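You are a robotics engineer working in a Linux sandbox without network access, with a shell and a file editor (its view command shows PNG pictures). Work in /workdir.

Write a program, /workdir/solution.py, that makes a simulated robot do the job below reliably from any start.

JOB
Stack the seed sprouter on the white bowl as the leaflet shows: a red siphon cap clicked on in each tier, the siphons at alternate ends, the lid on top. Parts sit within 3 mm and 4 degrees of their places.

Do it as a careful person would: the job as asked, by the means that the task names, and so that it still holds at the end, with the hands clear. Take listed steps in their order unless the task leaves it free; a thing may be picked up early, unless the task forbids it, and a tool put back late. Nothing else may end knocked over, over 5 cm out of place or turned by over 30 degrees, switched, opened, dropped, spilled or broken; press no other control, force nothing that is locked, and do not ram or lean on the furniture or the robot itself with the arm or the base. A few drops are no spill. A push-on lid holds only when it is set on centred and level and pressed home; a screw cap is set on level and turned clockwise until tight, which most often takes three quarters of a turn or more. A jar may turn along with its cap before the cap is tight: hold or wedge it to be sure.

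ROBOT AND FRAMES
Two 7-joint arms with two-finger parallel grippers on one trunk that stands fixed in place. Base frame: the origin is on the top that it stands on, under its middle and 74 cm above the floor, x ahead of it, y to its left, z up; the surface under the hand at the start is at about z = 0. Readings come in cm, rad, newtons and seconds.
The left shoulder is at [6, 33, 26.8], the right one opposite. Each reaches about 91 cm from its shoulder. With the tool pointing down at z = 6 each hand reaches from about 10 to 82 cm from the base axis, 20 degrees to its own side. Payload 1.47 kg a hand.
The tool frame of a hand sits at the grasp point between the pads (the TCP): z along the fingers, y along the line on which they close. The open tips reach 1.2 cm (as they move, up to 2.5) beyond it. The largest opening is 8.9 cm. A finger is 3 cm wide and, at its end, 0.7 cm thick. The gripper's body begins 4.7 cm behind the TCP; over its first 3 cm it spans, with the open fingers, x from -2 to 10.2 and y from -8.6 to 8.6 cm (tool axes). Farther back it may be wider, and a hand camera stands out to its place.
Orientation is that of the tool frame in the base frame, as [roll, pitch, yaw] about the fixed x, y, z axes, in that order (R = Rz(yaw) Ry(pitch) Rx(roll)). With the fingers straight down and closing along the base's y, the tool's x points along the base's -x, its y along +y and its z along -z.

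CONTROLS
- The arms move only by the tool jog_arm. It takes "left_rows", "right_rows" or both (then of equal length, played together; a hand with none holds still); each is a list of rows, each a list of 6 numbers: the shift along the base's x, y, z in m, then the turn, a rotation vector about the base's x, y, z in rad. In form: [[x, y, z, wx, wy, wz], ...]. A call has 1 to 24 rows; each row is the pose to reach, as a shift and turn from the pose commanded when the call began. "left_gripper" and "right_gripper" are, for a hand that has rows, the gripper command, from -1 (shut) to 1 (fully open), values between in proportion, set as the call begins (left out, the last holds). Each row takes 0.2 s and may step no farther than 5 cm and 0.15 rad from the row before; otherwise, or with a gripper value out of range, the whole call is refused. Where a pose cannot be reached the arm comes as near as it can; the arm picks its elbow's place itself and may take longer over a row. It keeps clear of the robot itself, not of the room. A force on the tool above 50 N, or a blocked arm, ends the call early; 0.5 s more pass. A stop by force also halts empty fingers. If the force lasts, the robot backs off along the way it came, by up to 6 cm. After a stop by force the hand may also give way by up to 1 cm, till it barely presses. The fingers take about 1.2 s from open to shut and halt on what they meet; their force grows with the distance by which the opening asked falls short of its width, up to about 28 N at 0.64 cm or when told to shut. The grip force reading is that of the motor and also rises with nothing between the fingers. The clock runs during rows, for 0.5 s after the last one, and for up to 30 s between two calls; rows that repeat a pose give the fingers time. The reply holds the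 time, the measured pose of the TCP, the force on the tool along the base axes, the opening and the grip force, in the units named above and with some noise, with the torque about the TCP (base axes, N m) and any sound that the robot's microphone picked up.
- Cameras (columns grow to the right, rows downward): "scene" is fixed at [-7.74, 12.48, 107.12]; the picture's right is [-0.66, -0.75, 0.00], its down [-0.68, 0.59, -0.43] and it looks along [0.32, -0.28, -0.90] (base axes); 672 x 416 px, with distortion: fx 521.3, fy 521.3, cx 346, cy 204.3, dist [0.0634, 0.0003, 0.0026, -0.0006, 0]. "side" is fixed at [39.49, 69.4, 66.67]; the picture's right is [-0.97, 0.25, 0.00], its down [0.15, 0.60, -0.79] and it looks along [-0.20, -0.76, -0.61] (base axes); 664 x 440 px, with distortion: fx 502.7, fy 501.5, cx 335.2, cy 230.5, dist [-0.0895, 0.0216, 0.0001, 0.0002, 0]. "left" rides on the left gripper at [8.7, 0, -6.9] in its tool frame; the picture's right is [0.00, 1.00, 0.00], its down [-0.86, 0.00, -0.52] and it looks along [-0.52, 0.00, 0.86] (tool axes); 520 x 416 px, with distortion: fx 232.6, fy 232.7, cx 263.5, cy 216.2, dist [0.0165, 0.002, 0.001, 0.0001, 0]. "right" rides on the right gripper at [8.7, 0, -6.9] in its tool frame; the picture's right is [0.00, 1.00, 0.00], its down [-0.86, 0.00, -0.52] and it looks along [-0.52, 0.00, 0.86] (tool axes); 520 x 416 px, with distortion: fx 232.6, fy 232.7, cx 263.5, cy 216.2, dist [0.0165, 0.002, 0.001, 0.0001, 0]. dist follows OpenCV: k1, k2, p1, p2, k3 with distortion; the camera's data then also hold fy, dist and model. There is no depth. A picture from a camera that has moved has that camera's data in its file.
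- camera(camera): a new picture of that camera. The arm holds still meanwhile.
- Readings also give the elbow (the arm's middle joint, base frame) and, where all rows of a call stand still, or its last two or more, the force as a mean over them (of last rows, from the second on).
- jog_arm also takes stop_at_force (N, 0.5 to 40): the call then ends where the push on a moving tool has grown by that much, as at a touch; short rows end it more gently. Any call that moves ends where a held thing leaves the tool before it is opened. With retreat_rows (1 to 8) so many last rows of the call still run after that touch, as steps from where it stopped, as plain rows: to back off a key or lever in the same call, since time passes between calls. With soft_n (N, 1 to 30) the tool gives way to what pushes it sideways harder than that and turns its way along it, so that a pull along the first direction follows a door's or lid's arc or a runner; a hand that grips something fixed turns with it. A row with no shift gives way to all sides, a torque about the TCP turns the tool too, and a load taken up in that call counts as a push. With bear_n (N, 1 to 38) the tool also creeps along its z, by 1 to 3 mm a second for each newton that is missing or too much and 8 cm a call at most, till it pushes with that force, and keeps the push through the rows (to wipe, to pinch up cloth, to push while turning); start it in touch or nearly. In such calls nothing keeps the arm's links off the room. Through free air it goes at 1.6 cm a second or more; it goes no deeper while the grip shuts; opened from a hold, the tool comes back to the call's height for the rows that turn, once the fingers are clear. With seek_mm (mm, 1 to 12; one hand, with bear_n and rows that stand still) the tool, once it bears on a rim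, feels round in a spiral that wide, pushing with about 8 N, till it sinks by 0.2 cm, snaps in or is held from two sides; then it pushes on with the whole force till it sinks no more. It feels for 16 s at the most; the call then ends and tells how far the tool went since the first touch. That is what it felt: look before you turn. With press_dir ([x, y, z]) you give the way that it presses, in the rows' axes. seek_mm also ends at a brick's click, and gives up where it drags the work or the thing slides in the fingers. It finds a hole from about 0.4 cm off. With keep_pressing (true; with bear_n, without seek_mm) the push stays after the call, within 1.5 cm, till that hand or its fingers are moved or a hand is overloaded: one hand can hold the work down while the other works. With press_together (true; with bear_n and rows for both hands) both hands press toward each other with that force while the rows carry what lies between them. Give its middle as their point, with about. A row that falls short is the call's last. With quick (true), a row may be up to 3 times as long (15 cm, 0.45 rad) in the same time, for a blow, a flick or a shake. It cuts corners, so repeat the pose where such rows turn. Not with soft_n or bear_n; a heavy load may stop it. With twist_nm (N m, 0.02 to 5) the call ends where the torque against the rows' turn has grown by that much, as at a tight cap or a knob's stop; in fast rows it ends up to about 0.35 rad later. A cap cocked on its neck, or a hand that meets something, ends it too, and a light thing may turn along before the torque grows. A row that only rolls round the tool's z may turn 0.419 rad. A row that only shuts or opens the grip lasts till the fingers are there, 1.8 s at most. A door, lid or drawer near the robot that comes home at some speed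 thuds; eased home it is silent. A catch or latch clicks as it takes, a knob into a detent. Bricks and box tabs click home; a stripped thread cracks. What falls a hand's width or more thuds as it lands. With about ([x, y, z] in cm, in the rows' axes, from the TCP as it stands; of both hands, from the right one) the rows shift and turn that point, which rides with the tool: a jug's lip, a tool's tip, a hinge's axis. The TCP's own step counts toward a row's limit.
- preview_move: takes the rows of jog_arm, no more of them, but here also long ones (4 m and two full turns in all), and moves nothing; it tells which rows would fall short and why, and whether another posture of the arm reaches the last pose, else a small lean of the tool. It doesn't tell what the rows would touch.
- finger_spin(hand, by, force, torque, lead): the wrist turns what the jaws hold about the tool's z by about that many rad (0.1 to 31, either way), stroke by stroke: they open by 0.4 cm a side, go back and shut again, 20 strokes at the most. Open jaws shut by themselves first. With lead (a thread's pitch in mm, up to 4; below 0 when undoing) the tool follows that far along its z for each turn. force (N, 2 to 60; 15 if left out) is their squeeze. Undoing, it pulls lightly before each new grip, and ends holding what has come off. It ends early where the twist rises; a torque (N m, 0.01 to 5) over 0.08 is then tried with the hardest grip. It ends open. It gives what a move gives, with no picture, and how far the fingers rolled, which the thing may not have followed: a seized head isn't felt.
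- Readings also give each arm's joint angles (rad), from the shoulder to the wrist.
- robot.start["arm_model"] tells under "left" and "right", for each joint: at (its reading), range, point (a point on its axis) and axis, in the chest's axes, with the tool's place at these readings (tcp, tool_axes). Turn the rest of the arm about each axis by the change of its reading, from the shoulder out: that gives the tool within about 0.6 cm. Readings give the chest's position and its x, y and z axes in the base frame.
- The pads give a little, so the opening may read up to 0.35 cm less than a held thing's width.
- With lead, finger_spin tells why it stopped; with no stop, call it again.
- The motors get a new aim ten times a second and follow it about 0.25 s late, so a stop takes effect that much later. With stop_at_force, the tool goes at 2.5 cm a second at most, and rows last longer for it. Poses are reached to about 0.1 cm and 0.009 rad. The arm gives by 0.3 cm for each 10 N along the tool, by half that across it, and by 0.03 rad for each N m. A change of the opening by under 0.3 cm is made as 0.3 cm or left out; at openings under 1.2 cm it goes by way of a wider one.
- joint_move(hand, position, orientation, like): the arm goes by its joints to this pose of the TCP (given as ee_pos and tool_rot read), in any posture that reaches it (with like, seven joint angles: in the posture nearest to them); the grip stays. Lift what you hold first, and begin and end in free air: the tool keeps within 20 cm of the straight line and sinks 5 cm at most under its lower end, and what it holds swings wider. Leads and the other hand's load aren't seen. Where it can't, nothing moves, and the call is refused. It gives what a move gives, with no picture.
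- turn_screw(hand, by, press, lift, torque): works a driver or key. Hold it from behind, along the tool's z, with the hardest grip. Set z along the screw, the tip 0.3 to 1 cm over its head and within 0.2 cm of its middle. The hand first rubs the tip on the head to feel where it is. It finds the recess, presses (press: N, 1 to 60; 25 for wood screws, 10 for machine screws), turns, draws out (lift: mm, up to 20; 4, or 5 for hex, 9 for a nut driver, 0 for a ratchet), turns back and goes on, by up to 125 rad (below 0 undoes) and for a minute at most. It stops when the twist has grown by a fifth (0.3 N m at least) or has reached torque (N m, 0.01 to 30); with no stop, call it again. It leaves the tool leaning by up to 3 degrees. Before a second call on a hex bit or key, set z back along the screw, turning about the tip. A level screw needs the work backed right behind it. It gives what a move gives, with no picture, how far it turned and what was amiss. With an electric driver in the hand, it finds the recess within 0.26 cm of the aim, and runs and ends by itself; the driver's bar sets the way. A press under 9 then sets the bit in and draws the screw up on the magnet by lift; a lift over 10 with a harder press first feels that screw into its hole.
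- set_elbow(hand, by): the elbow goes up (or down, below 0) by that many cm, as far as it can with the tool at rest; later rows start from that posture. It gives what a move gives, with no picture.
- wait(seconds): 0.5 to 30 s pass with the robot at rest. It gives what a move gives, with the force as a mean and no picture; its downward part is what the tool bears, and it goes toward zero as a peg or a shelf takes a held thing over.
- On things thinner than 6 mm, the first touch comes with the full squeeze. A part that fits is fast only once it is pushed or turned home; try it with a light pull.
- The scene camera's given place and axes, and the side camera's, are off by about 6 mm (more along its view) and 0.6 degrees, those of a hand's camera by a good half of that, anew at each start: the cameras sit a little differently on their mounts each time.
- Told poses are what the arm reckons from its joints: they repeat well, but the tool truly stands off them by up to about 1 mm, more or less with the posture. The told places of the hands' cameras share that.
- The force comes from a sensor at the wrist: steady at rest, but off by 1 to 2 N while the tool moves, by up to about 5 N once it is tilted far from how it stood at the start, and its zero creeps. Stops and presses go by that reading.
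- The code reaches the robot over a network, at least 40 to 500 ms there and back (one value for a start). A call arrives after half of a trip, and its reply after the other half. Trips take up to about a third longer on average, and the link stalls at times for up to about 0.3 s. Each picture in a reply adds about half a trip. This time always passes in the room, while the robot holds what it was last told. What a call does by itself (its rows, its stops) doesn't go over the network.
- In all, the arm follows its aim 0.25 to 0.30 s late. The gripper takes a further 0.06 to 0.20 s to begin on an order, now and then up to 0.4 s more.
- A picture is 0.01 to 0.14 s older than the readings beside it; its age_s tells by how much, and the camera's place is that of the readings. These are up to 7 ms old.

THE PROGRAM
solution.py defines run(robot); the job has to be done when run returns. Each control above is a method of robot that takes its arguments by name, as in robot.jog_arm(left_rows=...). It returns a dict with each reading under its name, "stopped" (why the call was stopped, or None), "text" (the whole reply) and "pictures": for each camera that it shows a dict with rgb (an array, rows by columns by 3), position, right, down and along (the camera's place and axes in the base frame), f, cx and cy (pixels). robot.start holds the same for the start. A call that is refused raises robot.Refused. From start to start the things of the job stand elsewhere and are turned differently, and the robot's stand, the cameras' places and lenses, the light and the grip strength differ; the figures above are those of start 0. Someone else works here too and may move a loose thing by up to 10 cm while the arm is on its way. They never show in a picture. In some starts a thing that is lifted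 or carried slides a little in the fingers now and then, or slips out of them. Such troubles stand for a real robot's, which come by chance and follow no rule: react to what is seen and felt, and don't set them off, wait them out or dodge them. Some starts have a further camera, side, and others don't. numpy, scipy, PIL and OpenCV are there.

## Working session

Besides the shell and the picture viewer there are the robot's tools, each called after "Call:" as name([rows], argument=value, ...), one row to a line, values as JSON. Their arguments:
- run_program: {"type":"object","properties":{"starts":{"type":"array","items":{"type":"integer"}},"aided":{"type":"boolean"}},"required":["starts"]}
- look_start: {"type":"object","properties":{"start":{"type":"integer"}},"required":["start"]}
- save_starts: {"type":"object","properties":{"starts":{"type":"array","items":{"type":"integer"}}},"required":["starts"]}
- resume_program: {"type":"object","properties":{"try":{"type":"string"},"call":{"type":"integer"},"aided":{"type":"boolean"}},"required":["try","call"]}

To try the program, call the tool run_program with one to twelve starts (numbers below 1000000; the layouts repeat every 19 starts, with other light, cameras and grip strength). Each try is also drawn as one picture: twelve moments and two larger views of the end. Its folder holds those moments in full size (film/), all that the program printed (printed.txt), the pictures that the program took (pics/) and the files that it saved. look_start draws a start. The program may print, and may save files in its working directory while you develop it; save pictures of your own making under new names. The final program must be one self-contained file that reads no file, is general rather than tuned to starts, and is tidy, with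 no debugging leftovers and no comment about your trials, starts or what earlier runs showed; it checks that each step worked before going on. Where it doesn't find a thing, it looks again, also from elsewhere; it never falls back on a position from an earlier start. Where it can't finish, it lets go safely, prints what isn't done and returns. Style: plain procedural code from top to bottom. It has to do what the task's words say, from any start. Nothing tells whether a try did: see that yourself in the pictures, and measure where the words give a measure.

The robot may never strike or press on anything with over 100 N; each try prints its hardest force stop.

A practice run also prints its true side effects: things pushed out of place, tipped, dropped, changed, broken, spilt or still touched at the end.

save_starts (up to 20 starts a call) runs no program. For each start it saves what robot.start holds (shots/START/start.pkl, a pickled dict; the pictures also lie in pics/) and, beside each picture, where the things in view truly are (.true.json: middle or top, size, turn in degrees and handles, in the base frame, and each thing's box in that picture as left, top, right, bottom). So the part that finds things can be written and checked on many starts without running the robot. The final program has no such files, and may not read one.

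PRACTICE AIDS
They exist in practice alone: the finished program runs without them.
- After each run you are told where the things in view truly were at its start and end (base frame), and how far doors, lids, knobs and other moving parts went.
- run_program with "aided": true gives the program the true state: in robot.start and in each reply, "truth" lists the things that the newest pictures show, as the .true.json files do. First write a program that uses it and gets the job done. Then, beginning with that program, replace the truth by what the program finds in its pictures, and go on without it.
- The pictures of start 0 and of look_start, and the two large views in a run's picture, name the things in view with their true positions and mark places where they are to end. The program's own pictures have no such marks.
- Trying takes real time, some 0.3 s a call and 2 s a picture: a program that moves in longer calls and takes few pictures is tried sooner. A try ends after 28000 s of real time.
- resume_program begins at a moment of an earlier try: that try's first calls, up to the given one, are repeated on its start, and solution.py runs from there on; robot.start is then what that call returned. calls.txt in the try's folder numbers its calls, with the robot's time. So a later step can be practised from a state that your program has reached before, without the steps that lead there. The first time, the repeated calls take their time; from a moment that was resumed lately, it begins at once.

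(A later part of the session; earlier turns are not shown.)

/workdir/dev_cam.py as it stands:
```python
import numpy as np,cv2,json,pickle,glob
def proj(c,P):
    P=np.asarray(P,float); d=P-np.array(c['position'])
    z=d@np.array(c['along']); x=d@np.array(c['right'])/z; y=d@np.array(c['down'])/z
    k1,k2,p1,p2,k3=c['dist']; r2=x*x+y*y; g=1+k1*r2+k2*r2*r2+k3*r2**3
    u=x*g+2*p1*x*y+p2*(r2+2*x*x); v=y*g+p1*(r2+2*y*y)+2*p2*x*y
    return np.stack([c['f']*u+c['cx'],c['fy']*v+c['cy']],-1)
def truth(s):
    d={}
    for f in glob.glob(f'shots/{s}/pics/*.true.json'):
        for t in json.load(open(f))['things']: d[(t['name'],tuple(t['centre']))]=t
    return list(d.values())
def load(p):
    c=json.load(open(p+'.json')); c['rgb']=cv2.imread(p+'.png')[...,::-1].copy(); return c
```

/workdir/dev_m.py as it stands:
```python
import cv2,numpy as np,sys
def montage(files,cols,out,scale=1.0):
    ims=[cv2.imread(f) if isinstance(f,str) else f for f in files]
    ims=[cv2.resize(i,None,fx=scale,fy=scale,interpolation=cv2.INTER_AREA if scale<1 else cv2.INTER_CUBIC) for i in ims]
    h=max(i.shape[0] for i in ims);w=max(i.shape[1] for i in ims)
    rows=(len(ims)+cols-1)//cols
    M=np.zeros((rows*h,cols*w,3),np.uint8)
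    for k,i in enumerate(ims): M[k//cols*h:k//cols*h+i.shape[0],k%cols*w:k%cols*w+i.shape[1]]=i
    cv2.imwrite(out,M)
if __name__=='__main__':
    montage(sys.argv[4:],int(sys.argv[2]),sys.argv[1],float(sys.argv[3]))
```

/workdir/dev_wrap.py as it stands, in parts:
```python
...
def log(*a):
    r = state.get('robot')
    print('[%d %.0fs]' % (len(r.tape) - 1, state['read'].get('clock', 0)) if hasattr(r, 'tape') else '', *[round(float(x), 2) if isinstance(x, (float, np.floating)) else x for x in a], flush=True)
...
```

View /workdir/v/a.png

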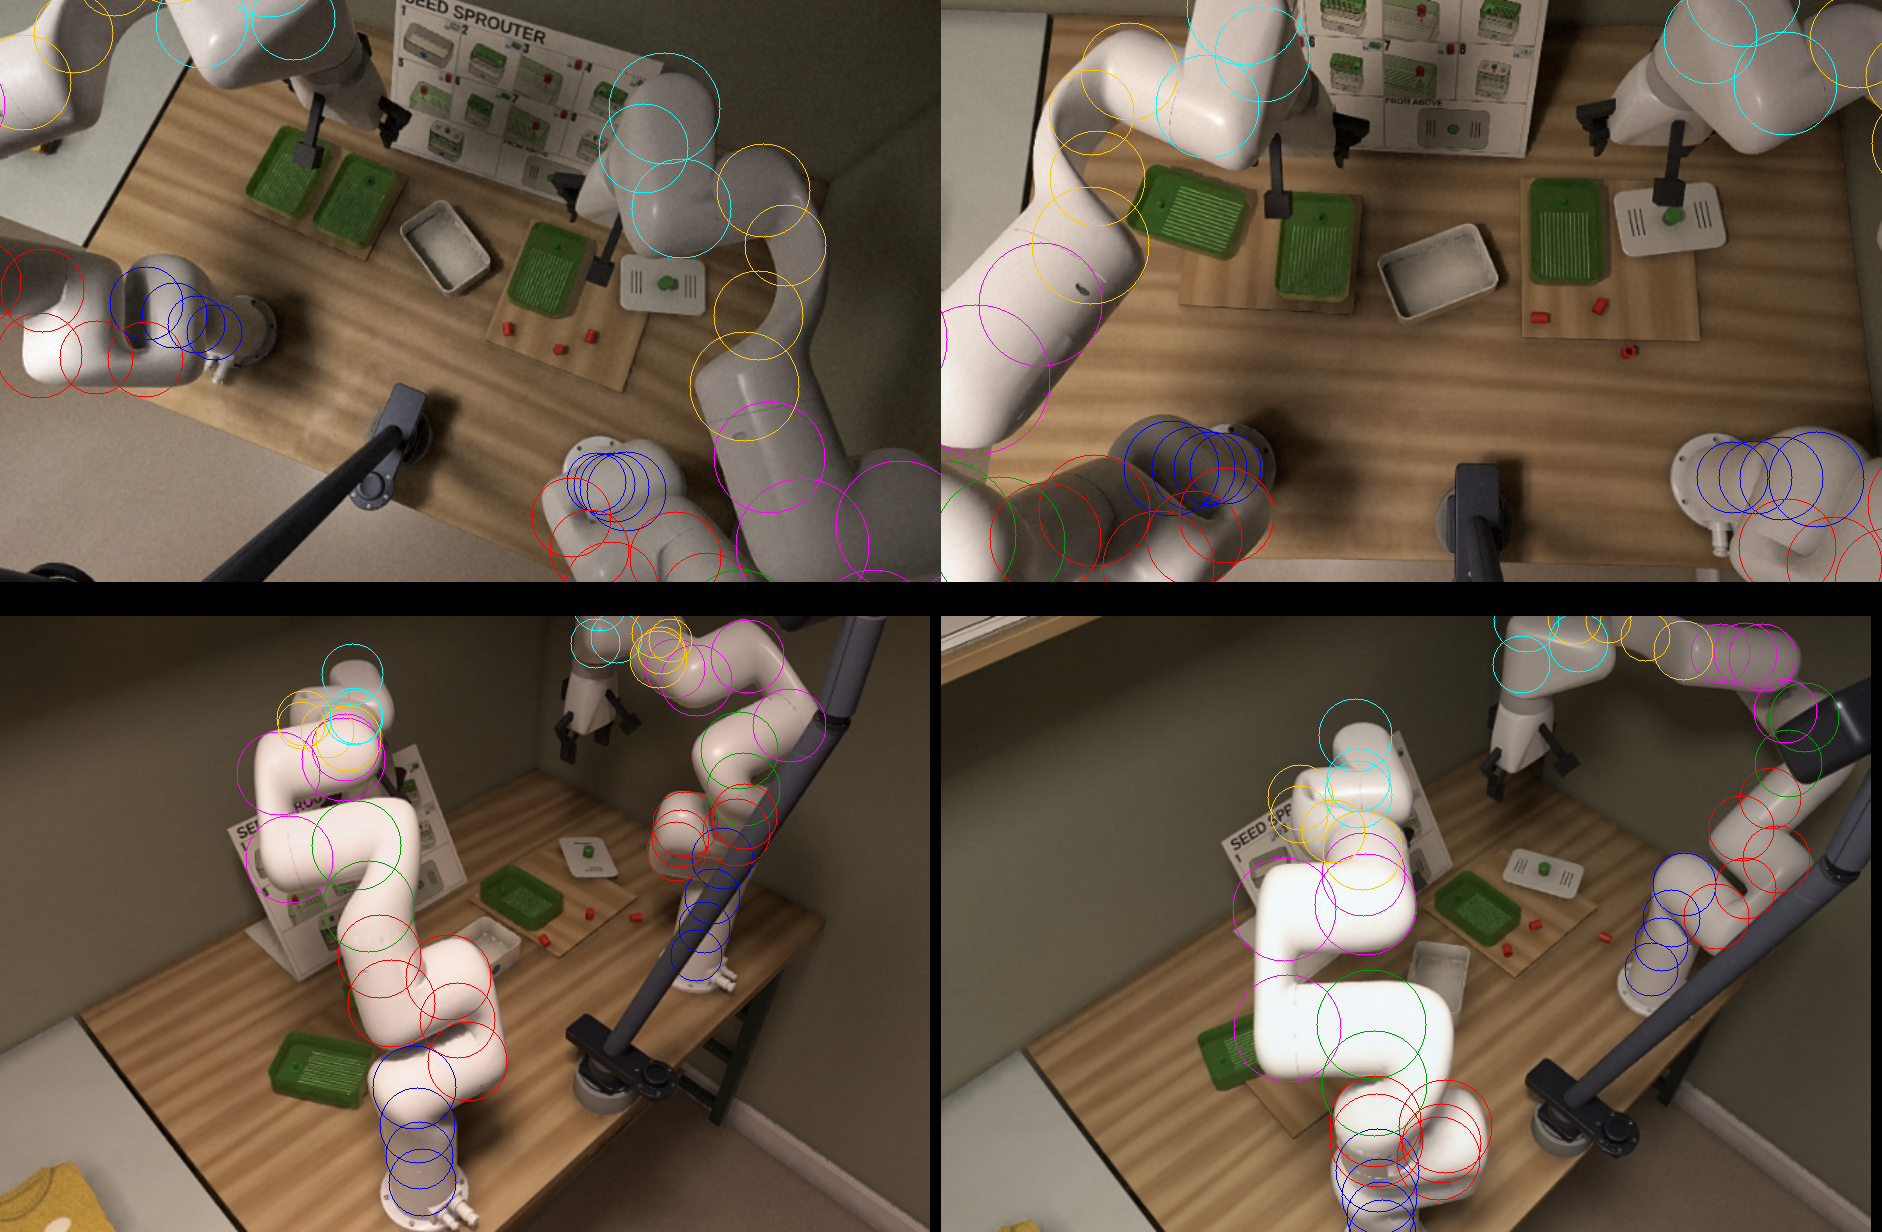

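```bash
cd /workdir && ls runs/011_start19/pics | grep png | tr '\n' ' '; head -12 runs/011_start19/calls.txt;  ls runs/011_start21/pics | grep png | tr '\n' ' '; cat runs/011_start19/pics/0*_left.json | head -c 1500
```

```text
000_left.png 000_right.png 000_scene.png 000_side.png 004_right.png 005_left.png 006_scene.png 009_left.png 012_left.png 014_left.png 017_left.png 019_left.png 022_left.png 026_right.png 029_right.png 032_right.png 034_right.png 037_right.png 039_right.png 042_right.png 044_right.png 046_right.png 1 3.7 s joint_move
2 7.4 s joint_move
3 7.6 s camera
4 7.9 s camera
5 8.2 s camera
6 9.9 s joint_move
7 12.1 s joint_move
8 12.3 s camera
9 14.3 s joint_move
10 14.5 s camera
11 17.9 s joint_move
12 18.1 s camera
000_left.png 000_right.png 000_scene.png 000_side.png 004_right.png 005_left.png 006_scene.png 009_left.png 012_left.png 014_left.png 017_left.png 019_left.png 021_left.png 027_right.png 030_right.png 032_right.png 035_right.png 037_right.png 039_right.png 041_right.png 044_right.png 046_right.png 048_right.png 051_right.png 053_right.png 055_right.png 058_right.png 060_right.png {"position": [37.67, 0.8, 32.13], "right": [-0.0016, 1.0, 0.0003], "down": [0.857, 0.0012, 0.5152], "along": [0.5152, 0.0011, -0.857], "f": 232.6, "cx": 263.5, "cy": 216.2, "fy": 232.7, "dist": [0.0165, 0.002, 0.001, 0.0001, 0], "model": "radial", "age_s": 0.108}{"position": [38.72, 30.05, 46.39], "right": [-0.0177, -0.98, 0.1984], "down": [-0.9571, 0.0739, 0.2799], "along": [-0.289, -0.185, -0.9393], "f": 232.6, "cx": 263.5, "cy": 216.2, "fy": 232.7, "dist": [0.0165, 0.002, 0.001, 0.0001, 0], "model": "radial", "age_s": 0.118}{"position": [23.46, -9.02, 34.79], "right": [-0.865, -0.5018, 0.0022], "down": [-0.5018, 0.865, 0.0034], "along": [-0.0037, 0.0019, -1.0], "f":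 232.6, "cx": 263.5, "cy": 216.2, "fy": 232.7, "dist": [0.0165, 0.002, 0.001, 0.0001, 0], "model": "radial", "age_s": 0.106}{"position": [28.96, -22.05, 20.45], "right": [-0.9201, -0.3917, -0.0007], "down": [-0.2904, 0.6812, 0.6721], "along": [-0.2628, 0.6185, -0.7405], "f": 232.6, "cx": 263.5, "cy": 216.2, "fy": 232.7, "dist": [0.0165, 0.002, 0.001, 0.0001, 0], "model": "radial", "age_s": 0.119}{"position": [28.72, 3.95, 20.37], "right": [0.9271, -0.375, 0.0015], "down": [-0.2786, -0.6861, 0.6721], "along": [-0.251, -0.6234, -0.7405], "f": 232.6, "cx": 263.5, "cy": 216.2, "fy": 232.7, "dist": [0.0165, 0.002, 0.001, 0.0001, 0], "model": "radial", "age_s": 0.102}{"position": [23.48, -9.11, 20.73], "right": [0.0001, -1.0, -0.002], "down": [-1.0, -0.0001, 0.0065], "along": [-0.0065, 0.002, -1.0], "f": 232.6, "cx": 
```

```bash
cd /workdir && cat > dev_set.py <<'E'
import re,glob
from dev_cam import load
def dataset(d):
    fs=[f[:-4] for f in sorted(glob.glob(d+'/pics/*.png')) if '/000_' not in f and 'scene' not in f]
    tags=[re.match(r'\[\d+ \d+s\] PIC (\w+) ([a-z ]+)',l) for l in open(d+'/printed.txt')]
    tags=[(m[1],m[2].strip()) for m in tags if m]
    assert len(tags)==len(fs),(len(tags),len(fs))
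    return [(h,t,f) for (h,t),f in zip(tags,fs)]
E
python - <<'E'
from dev_set import *
from dev_m import montage
fs=[f+'.png' for s in (19,21,25,27,31,34) for h,t,f in dataset(f'runs/011_start{s}') if t=='survey']
montage(fs,4,'v/a.png',0.85)
E
```

```text
(no output)
```

View /workdir/v/a.png

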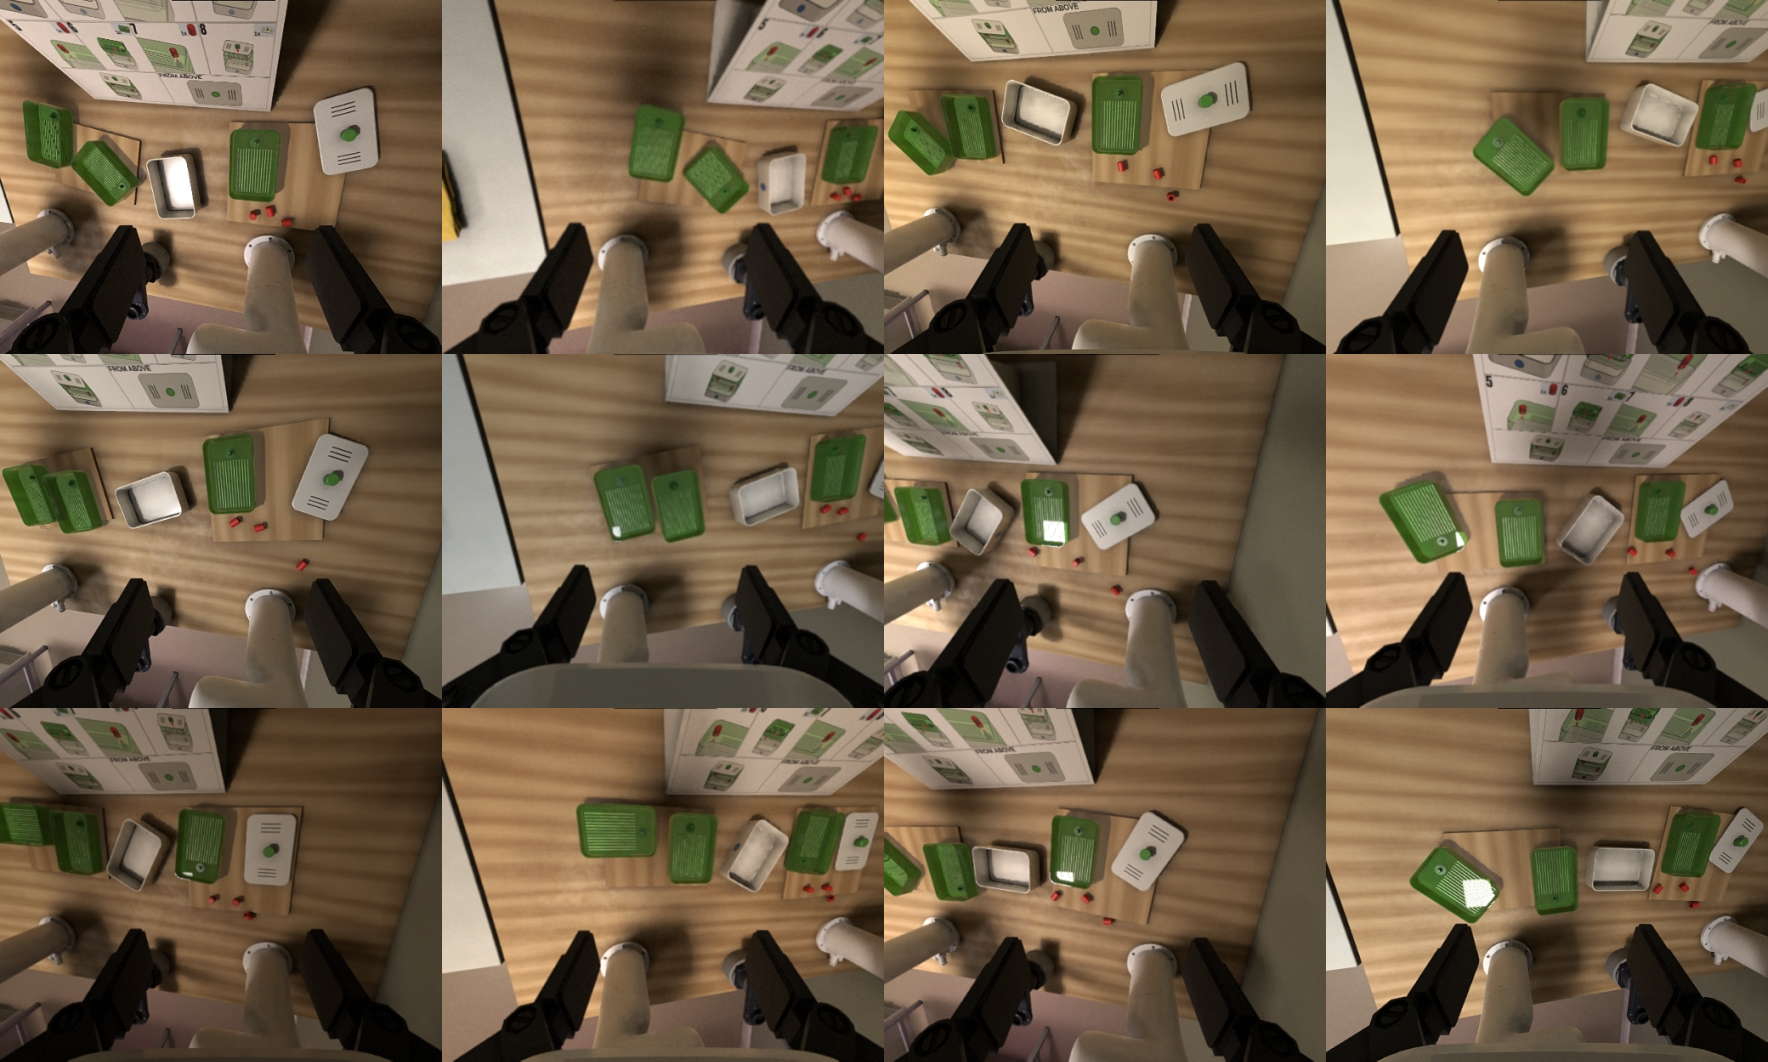

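```bash
cd /workdir && python - <<'E'
from dev_set import *
from dev_m import montage
import cv2
ims=[]
for s in (19,21,25,27,31,34):
  for h,t,f in dataset(f'runs/011_start{s}'):
    if t.startswith('cap'):
        im=cv2.imread(f+'.png')[216-36:216+36,263-36:263+36]; im=cv2.resize(im,None,fx=2.5,fy=2.5,interpolation=cv2.INTER_CUBIC); cv2.putText(im,f'{s} {t}',(2,12),0,0.45,(255,255,255),1); ims.append(im)
montage(ims,10,'v/a.png',1.0)
fs=[f+'.png' for s in (25,27) for h,t,f in dataset(f'runs/011_start{s}') if not t.startswith(('cap','surv'))]
montage(fs,6,'v/b.png',0.6)
E
```

```text
(no output)
```

View /workdir/v/a.png

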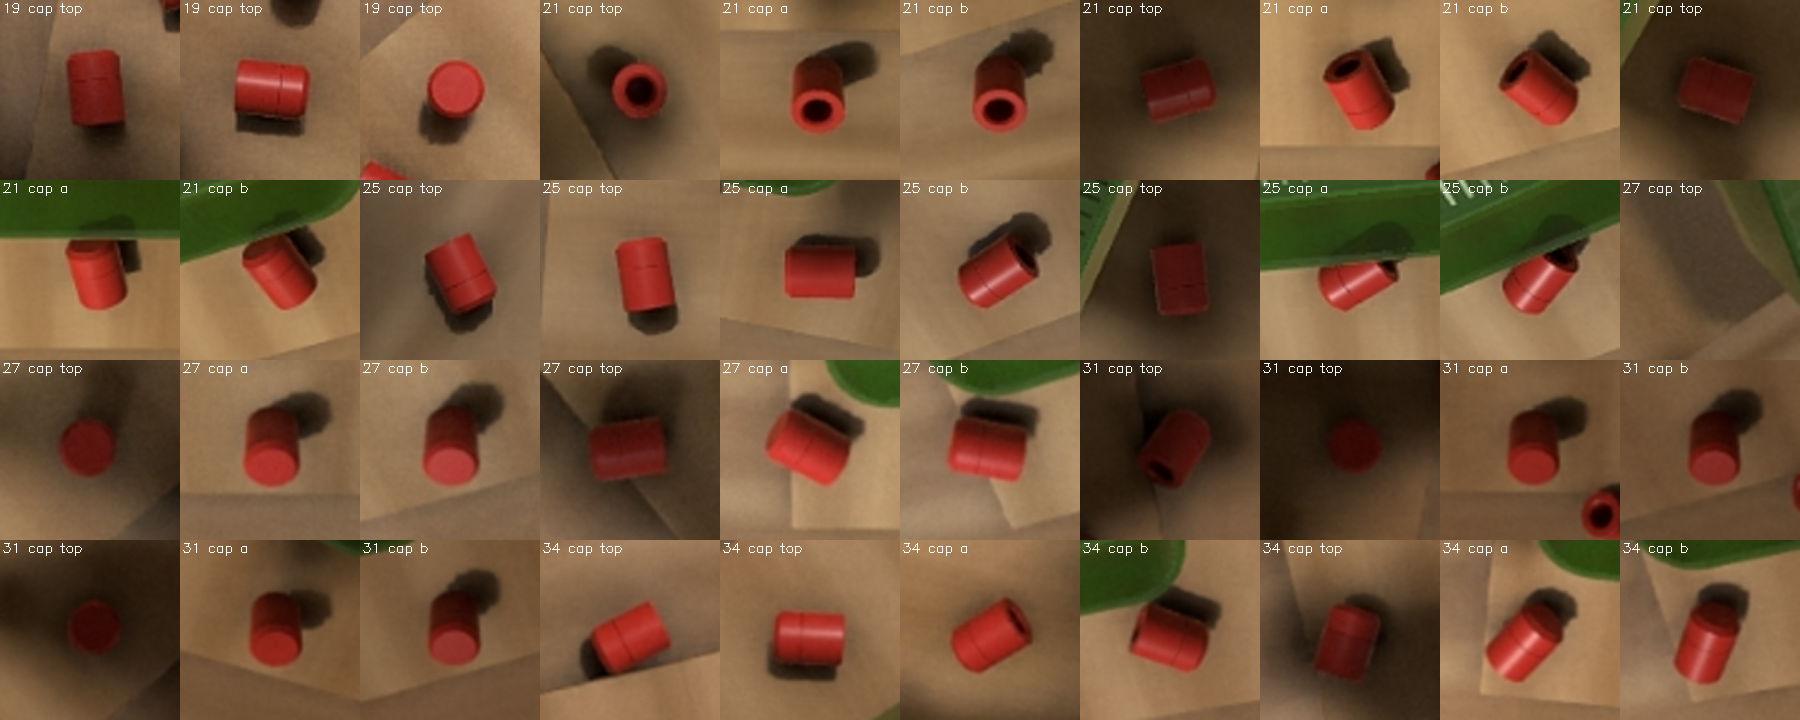

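View /workdir/v/b.png

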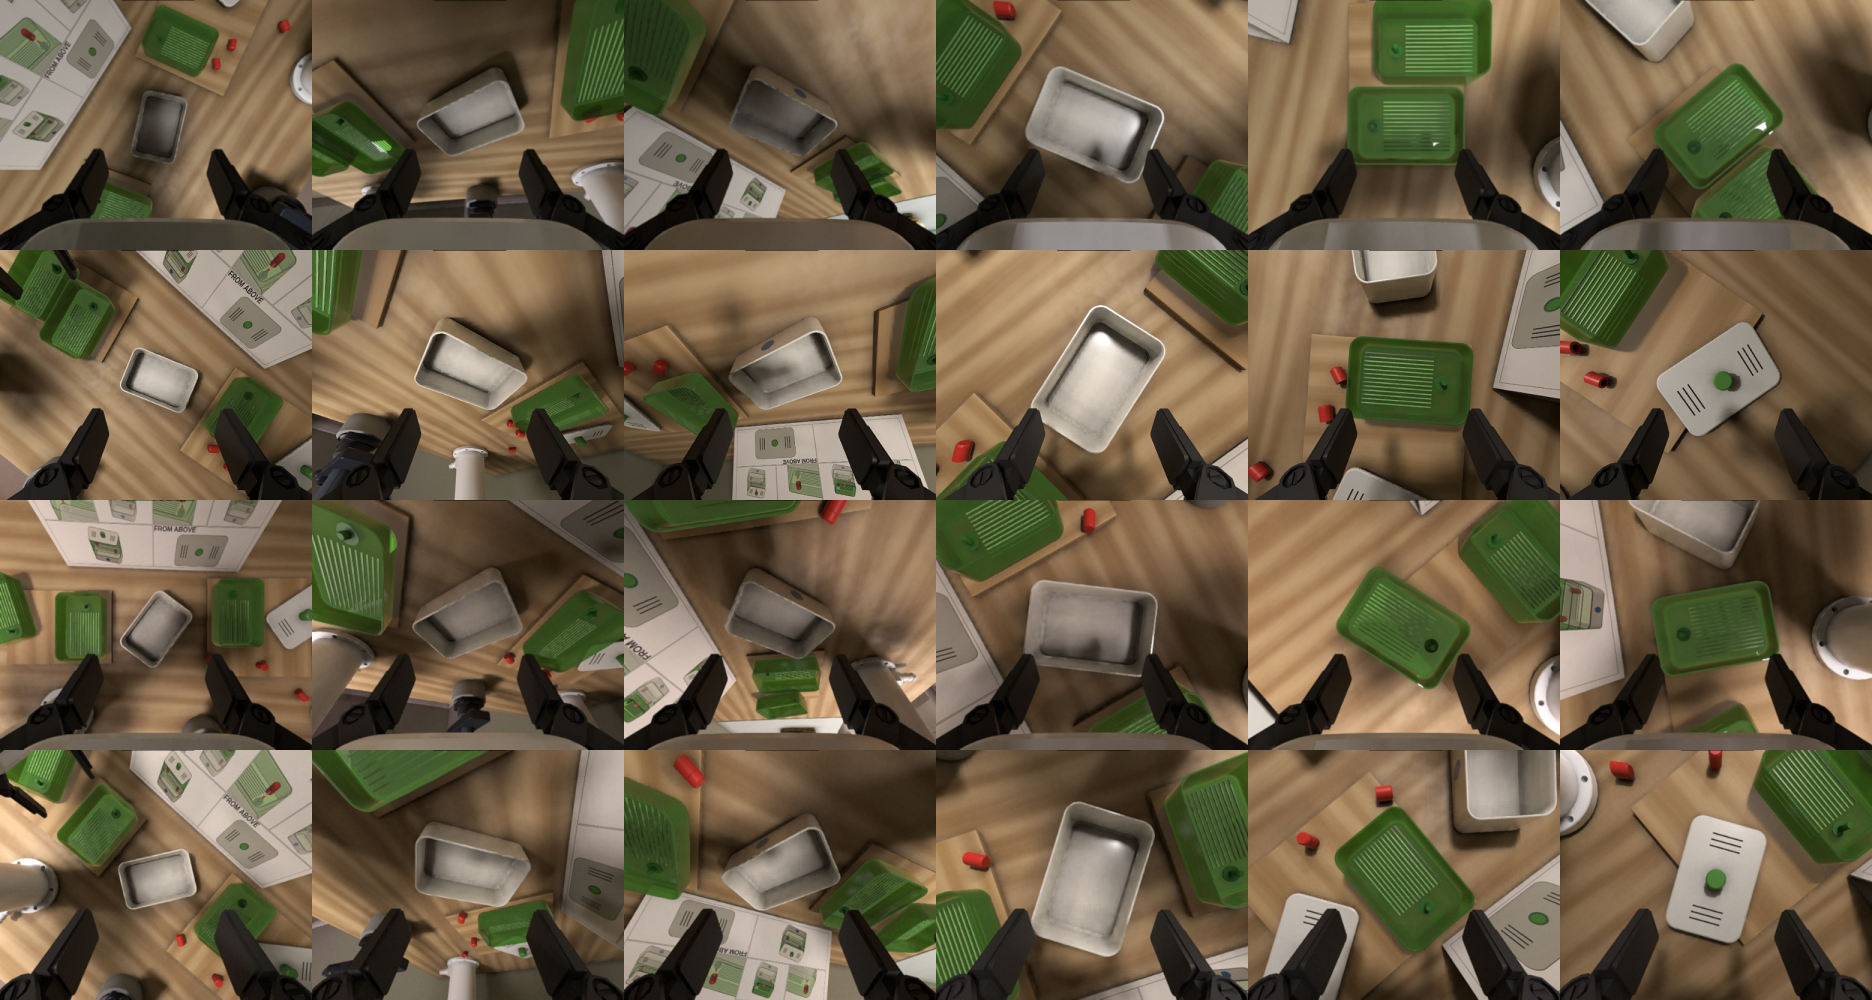

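```bash
cd /workdir && python - <<'E'
from dev_set import *
from dev_m import montage
import cv2,numpy as np
ims=[]
for s,idx in ((25,(1,2,4)),(27,(0,3,4)),(31,(0,2,9)),(19,(0,2,10))):
  D=dataset(f'runs/011_start{s}')
  for i in idx:
    h,t,f=D[i]
    im=cv2.GaussianBlur(cv2.imread(f+'.png').astype(np.float32),(0,0),0.8)+3; B,G,R=[im[...,k] for k in range(3)]
    u=np.log(R/G); v=np.log(B/R)
    print(s,h,t,np.median(u).round(2),np.median(v).round(2))
    ims.append(cv2.applyColorMap(np.clip((v+1.0)*230,0,255).astype(np.uint8),cv2.COLORMAP_TURBO))
montage(ims,4,'v/a.png',0.8)
E
```

```text
25 left survey 0.13 -0.36
25 left bowl far 0.15 -0.43
25 left bowl side 0.16 -0.43
27 right survey 0.16 -0.4
27 left bowl side 0.16 -0.43
27 left bowl side 0.2 -0.47
31 right survey 0.26 -0.61
31 left bowl far 0.22 -0.59
31 right bowl side 0.24 -0.61
19 right survey 0.22 -0.49
19 left bowl far 0.21 -0.53
19 right bowl side 0.21 -0.52
```

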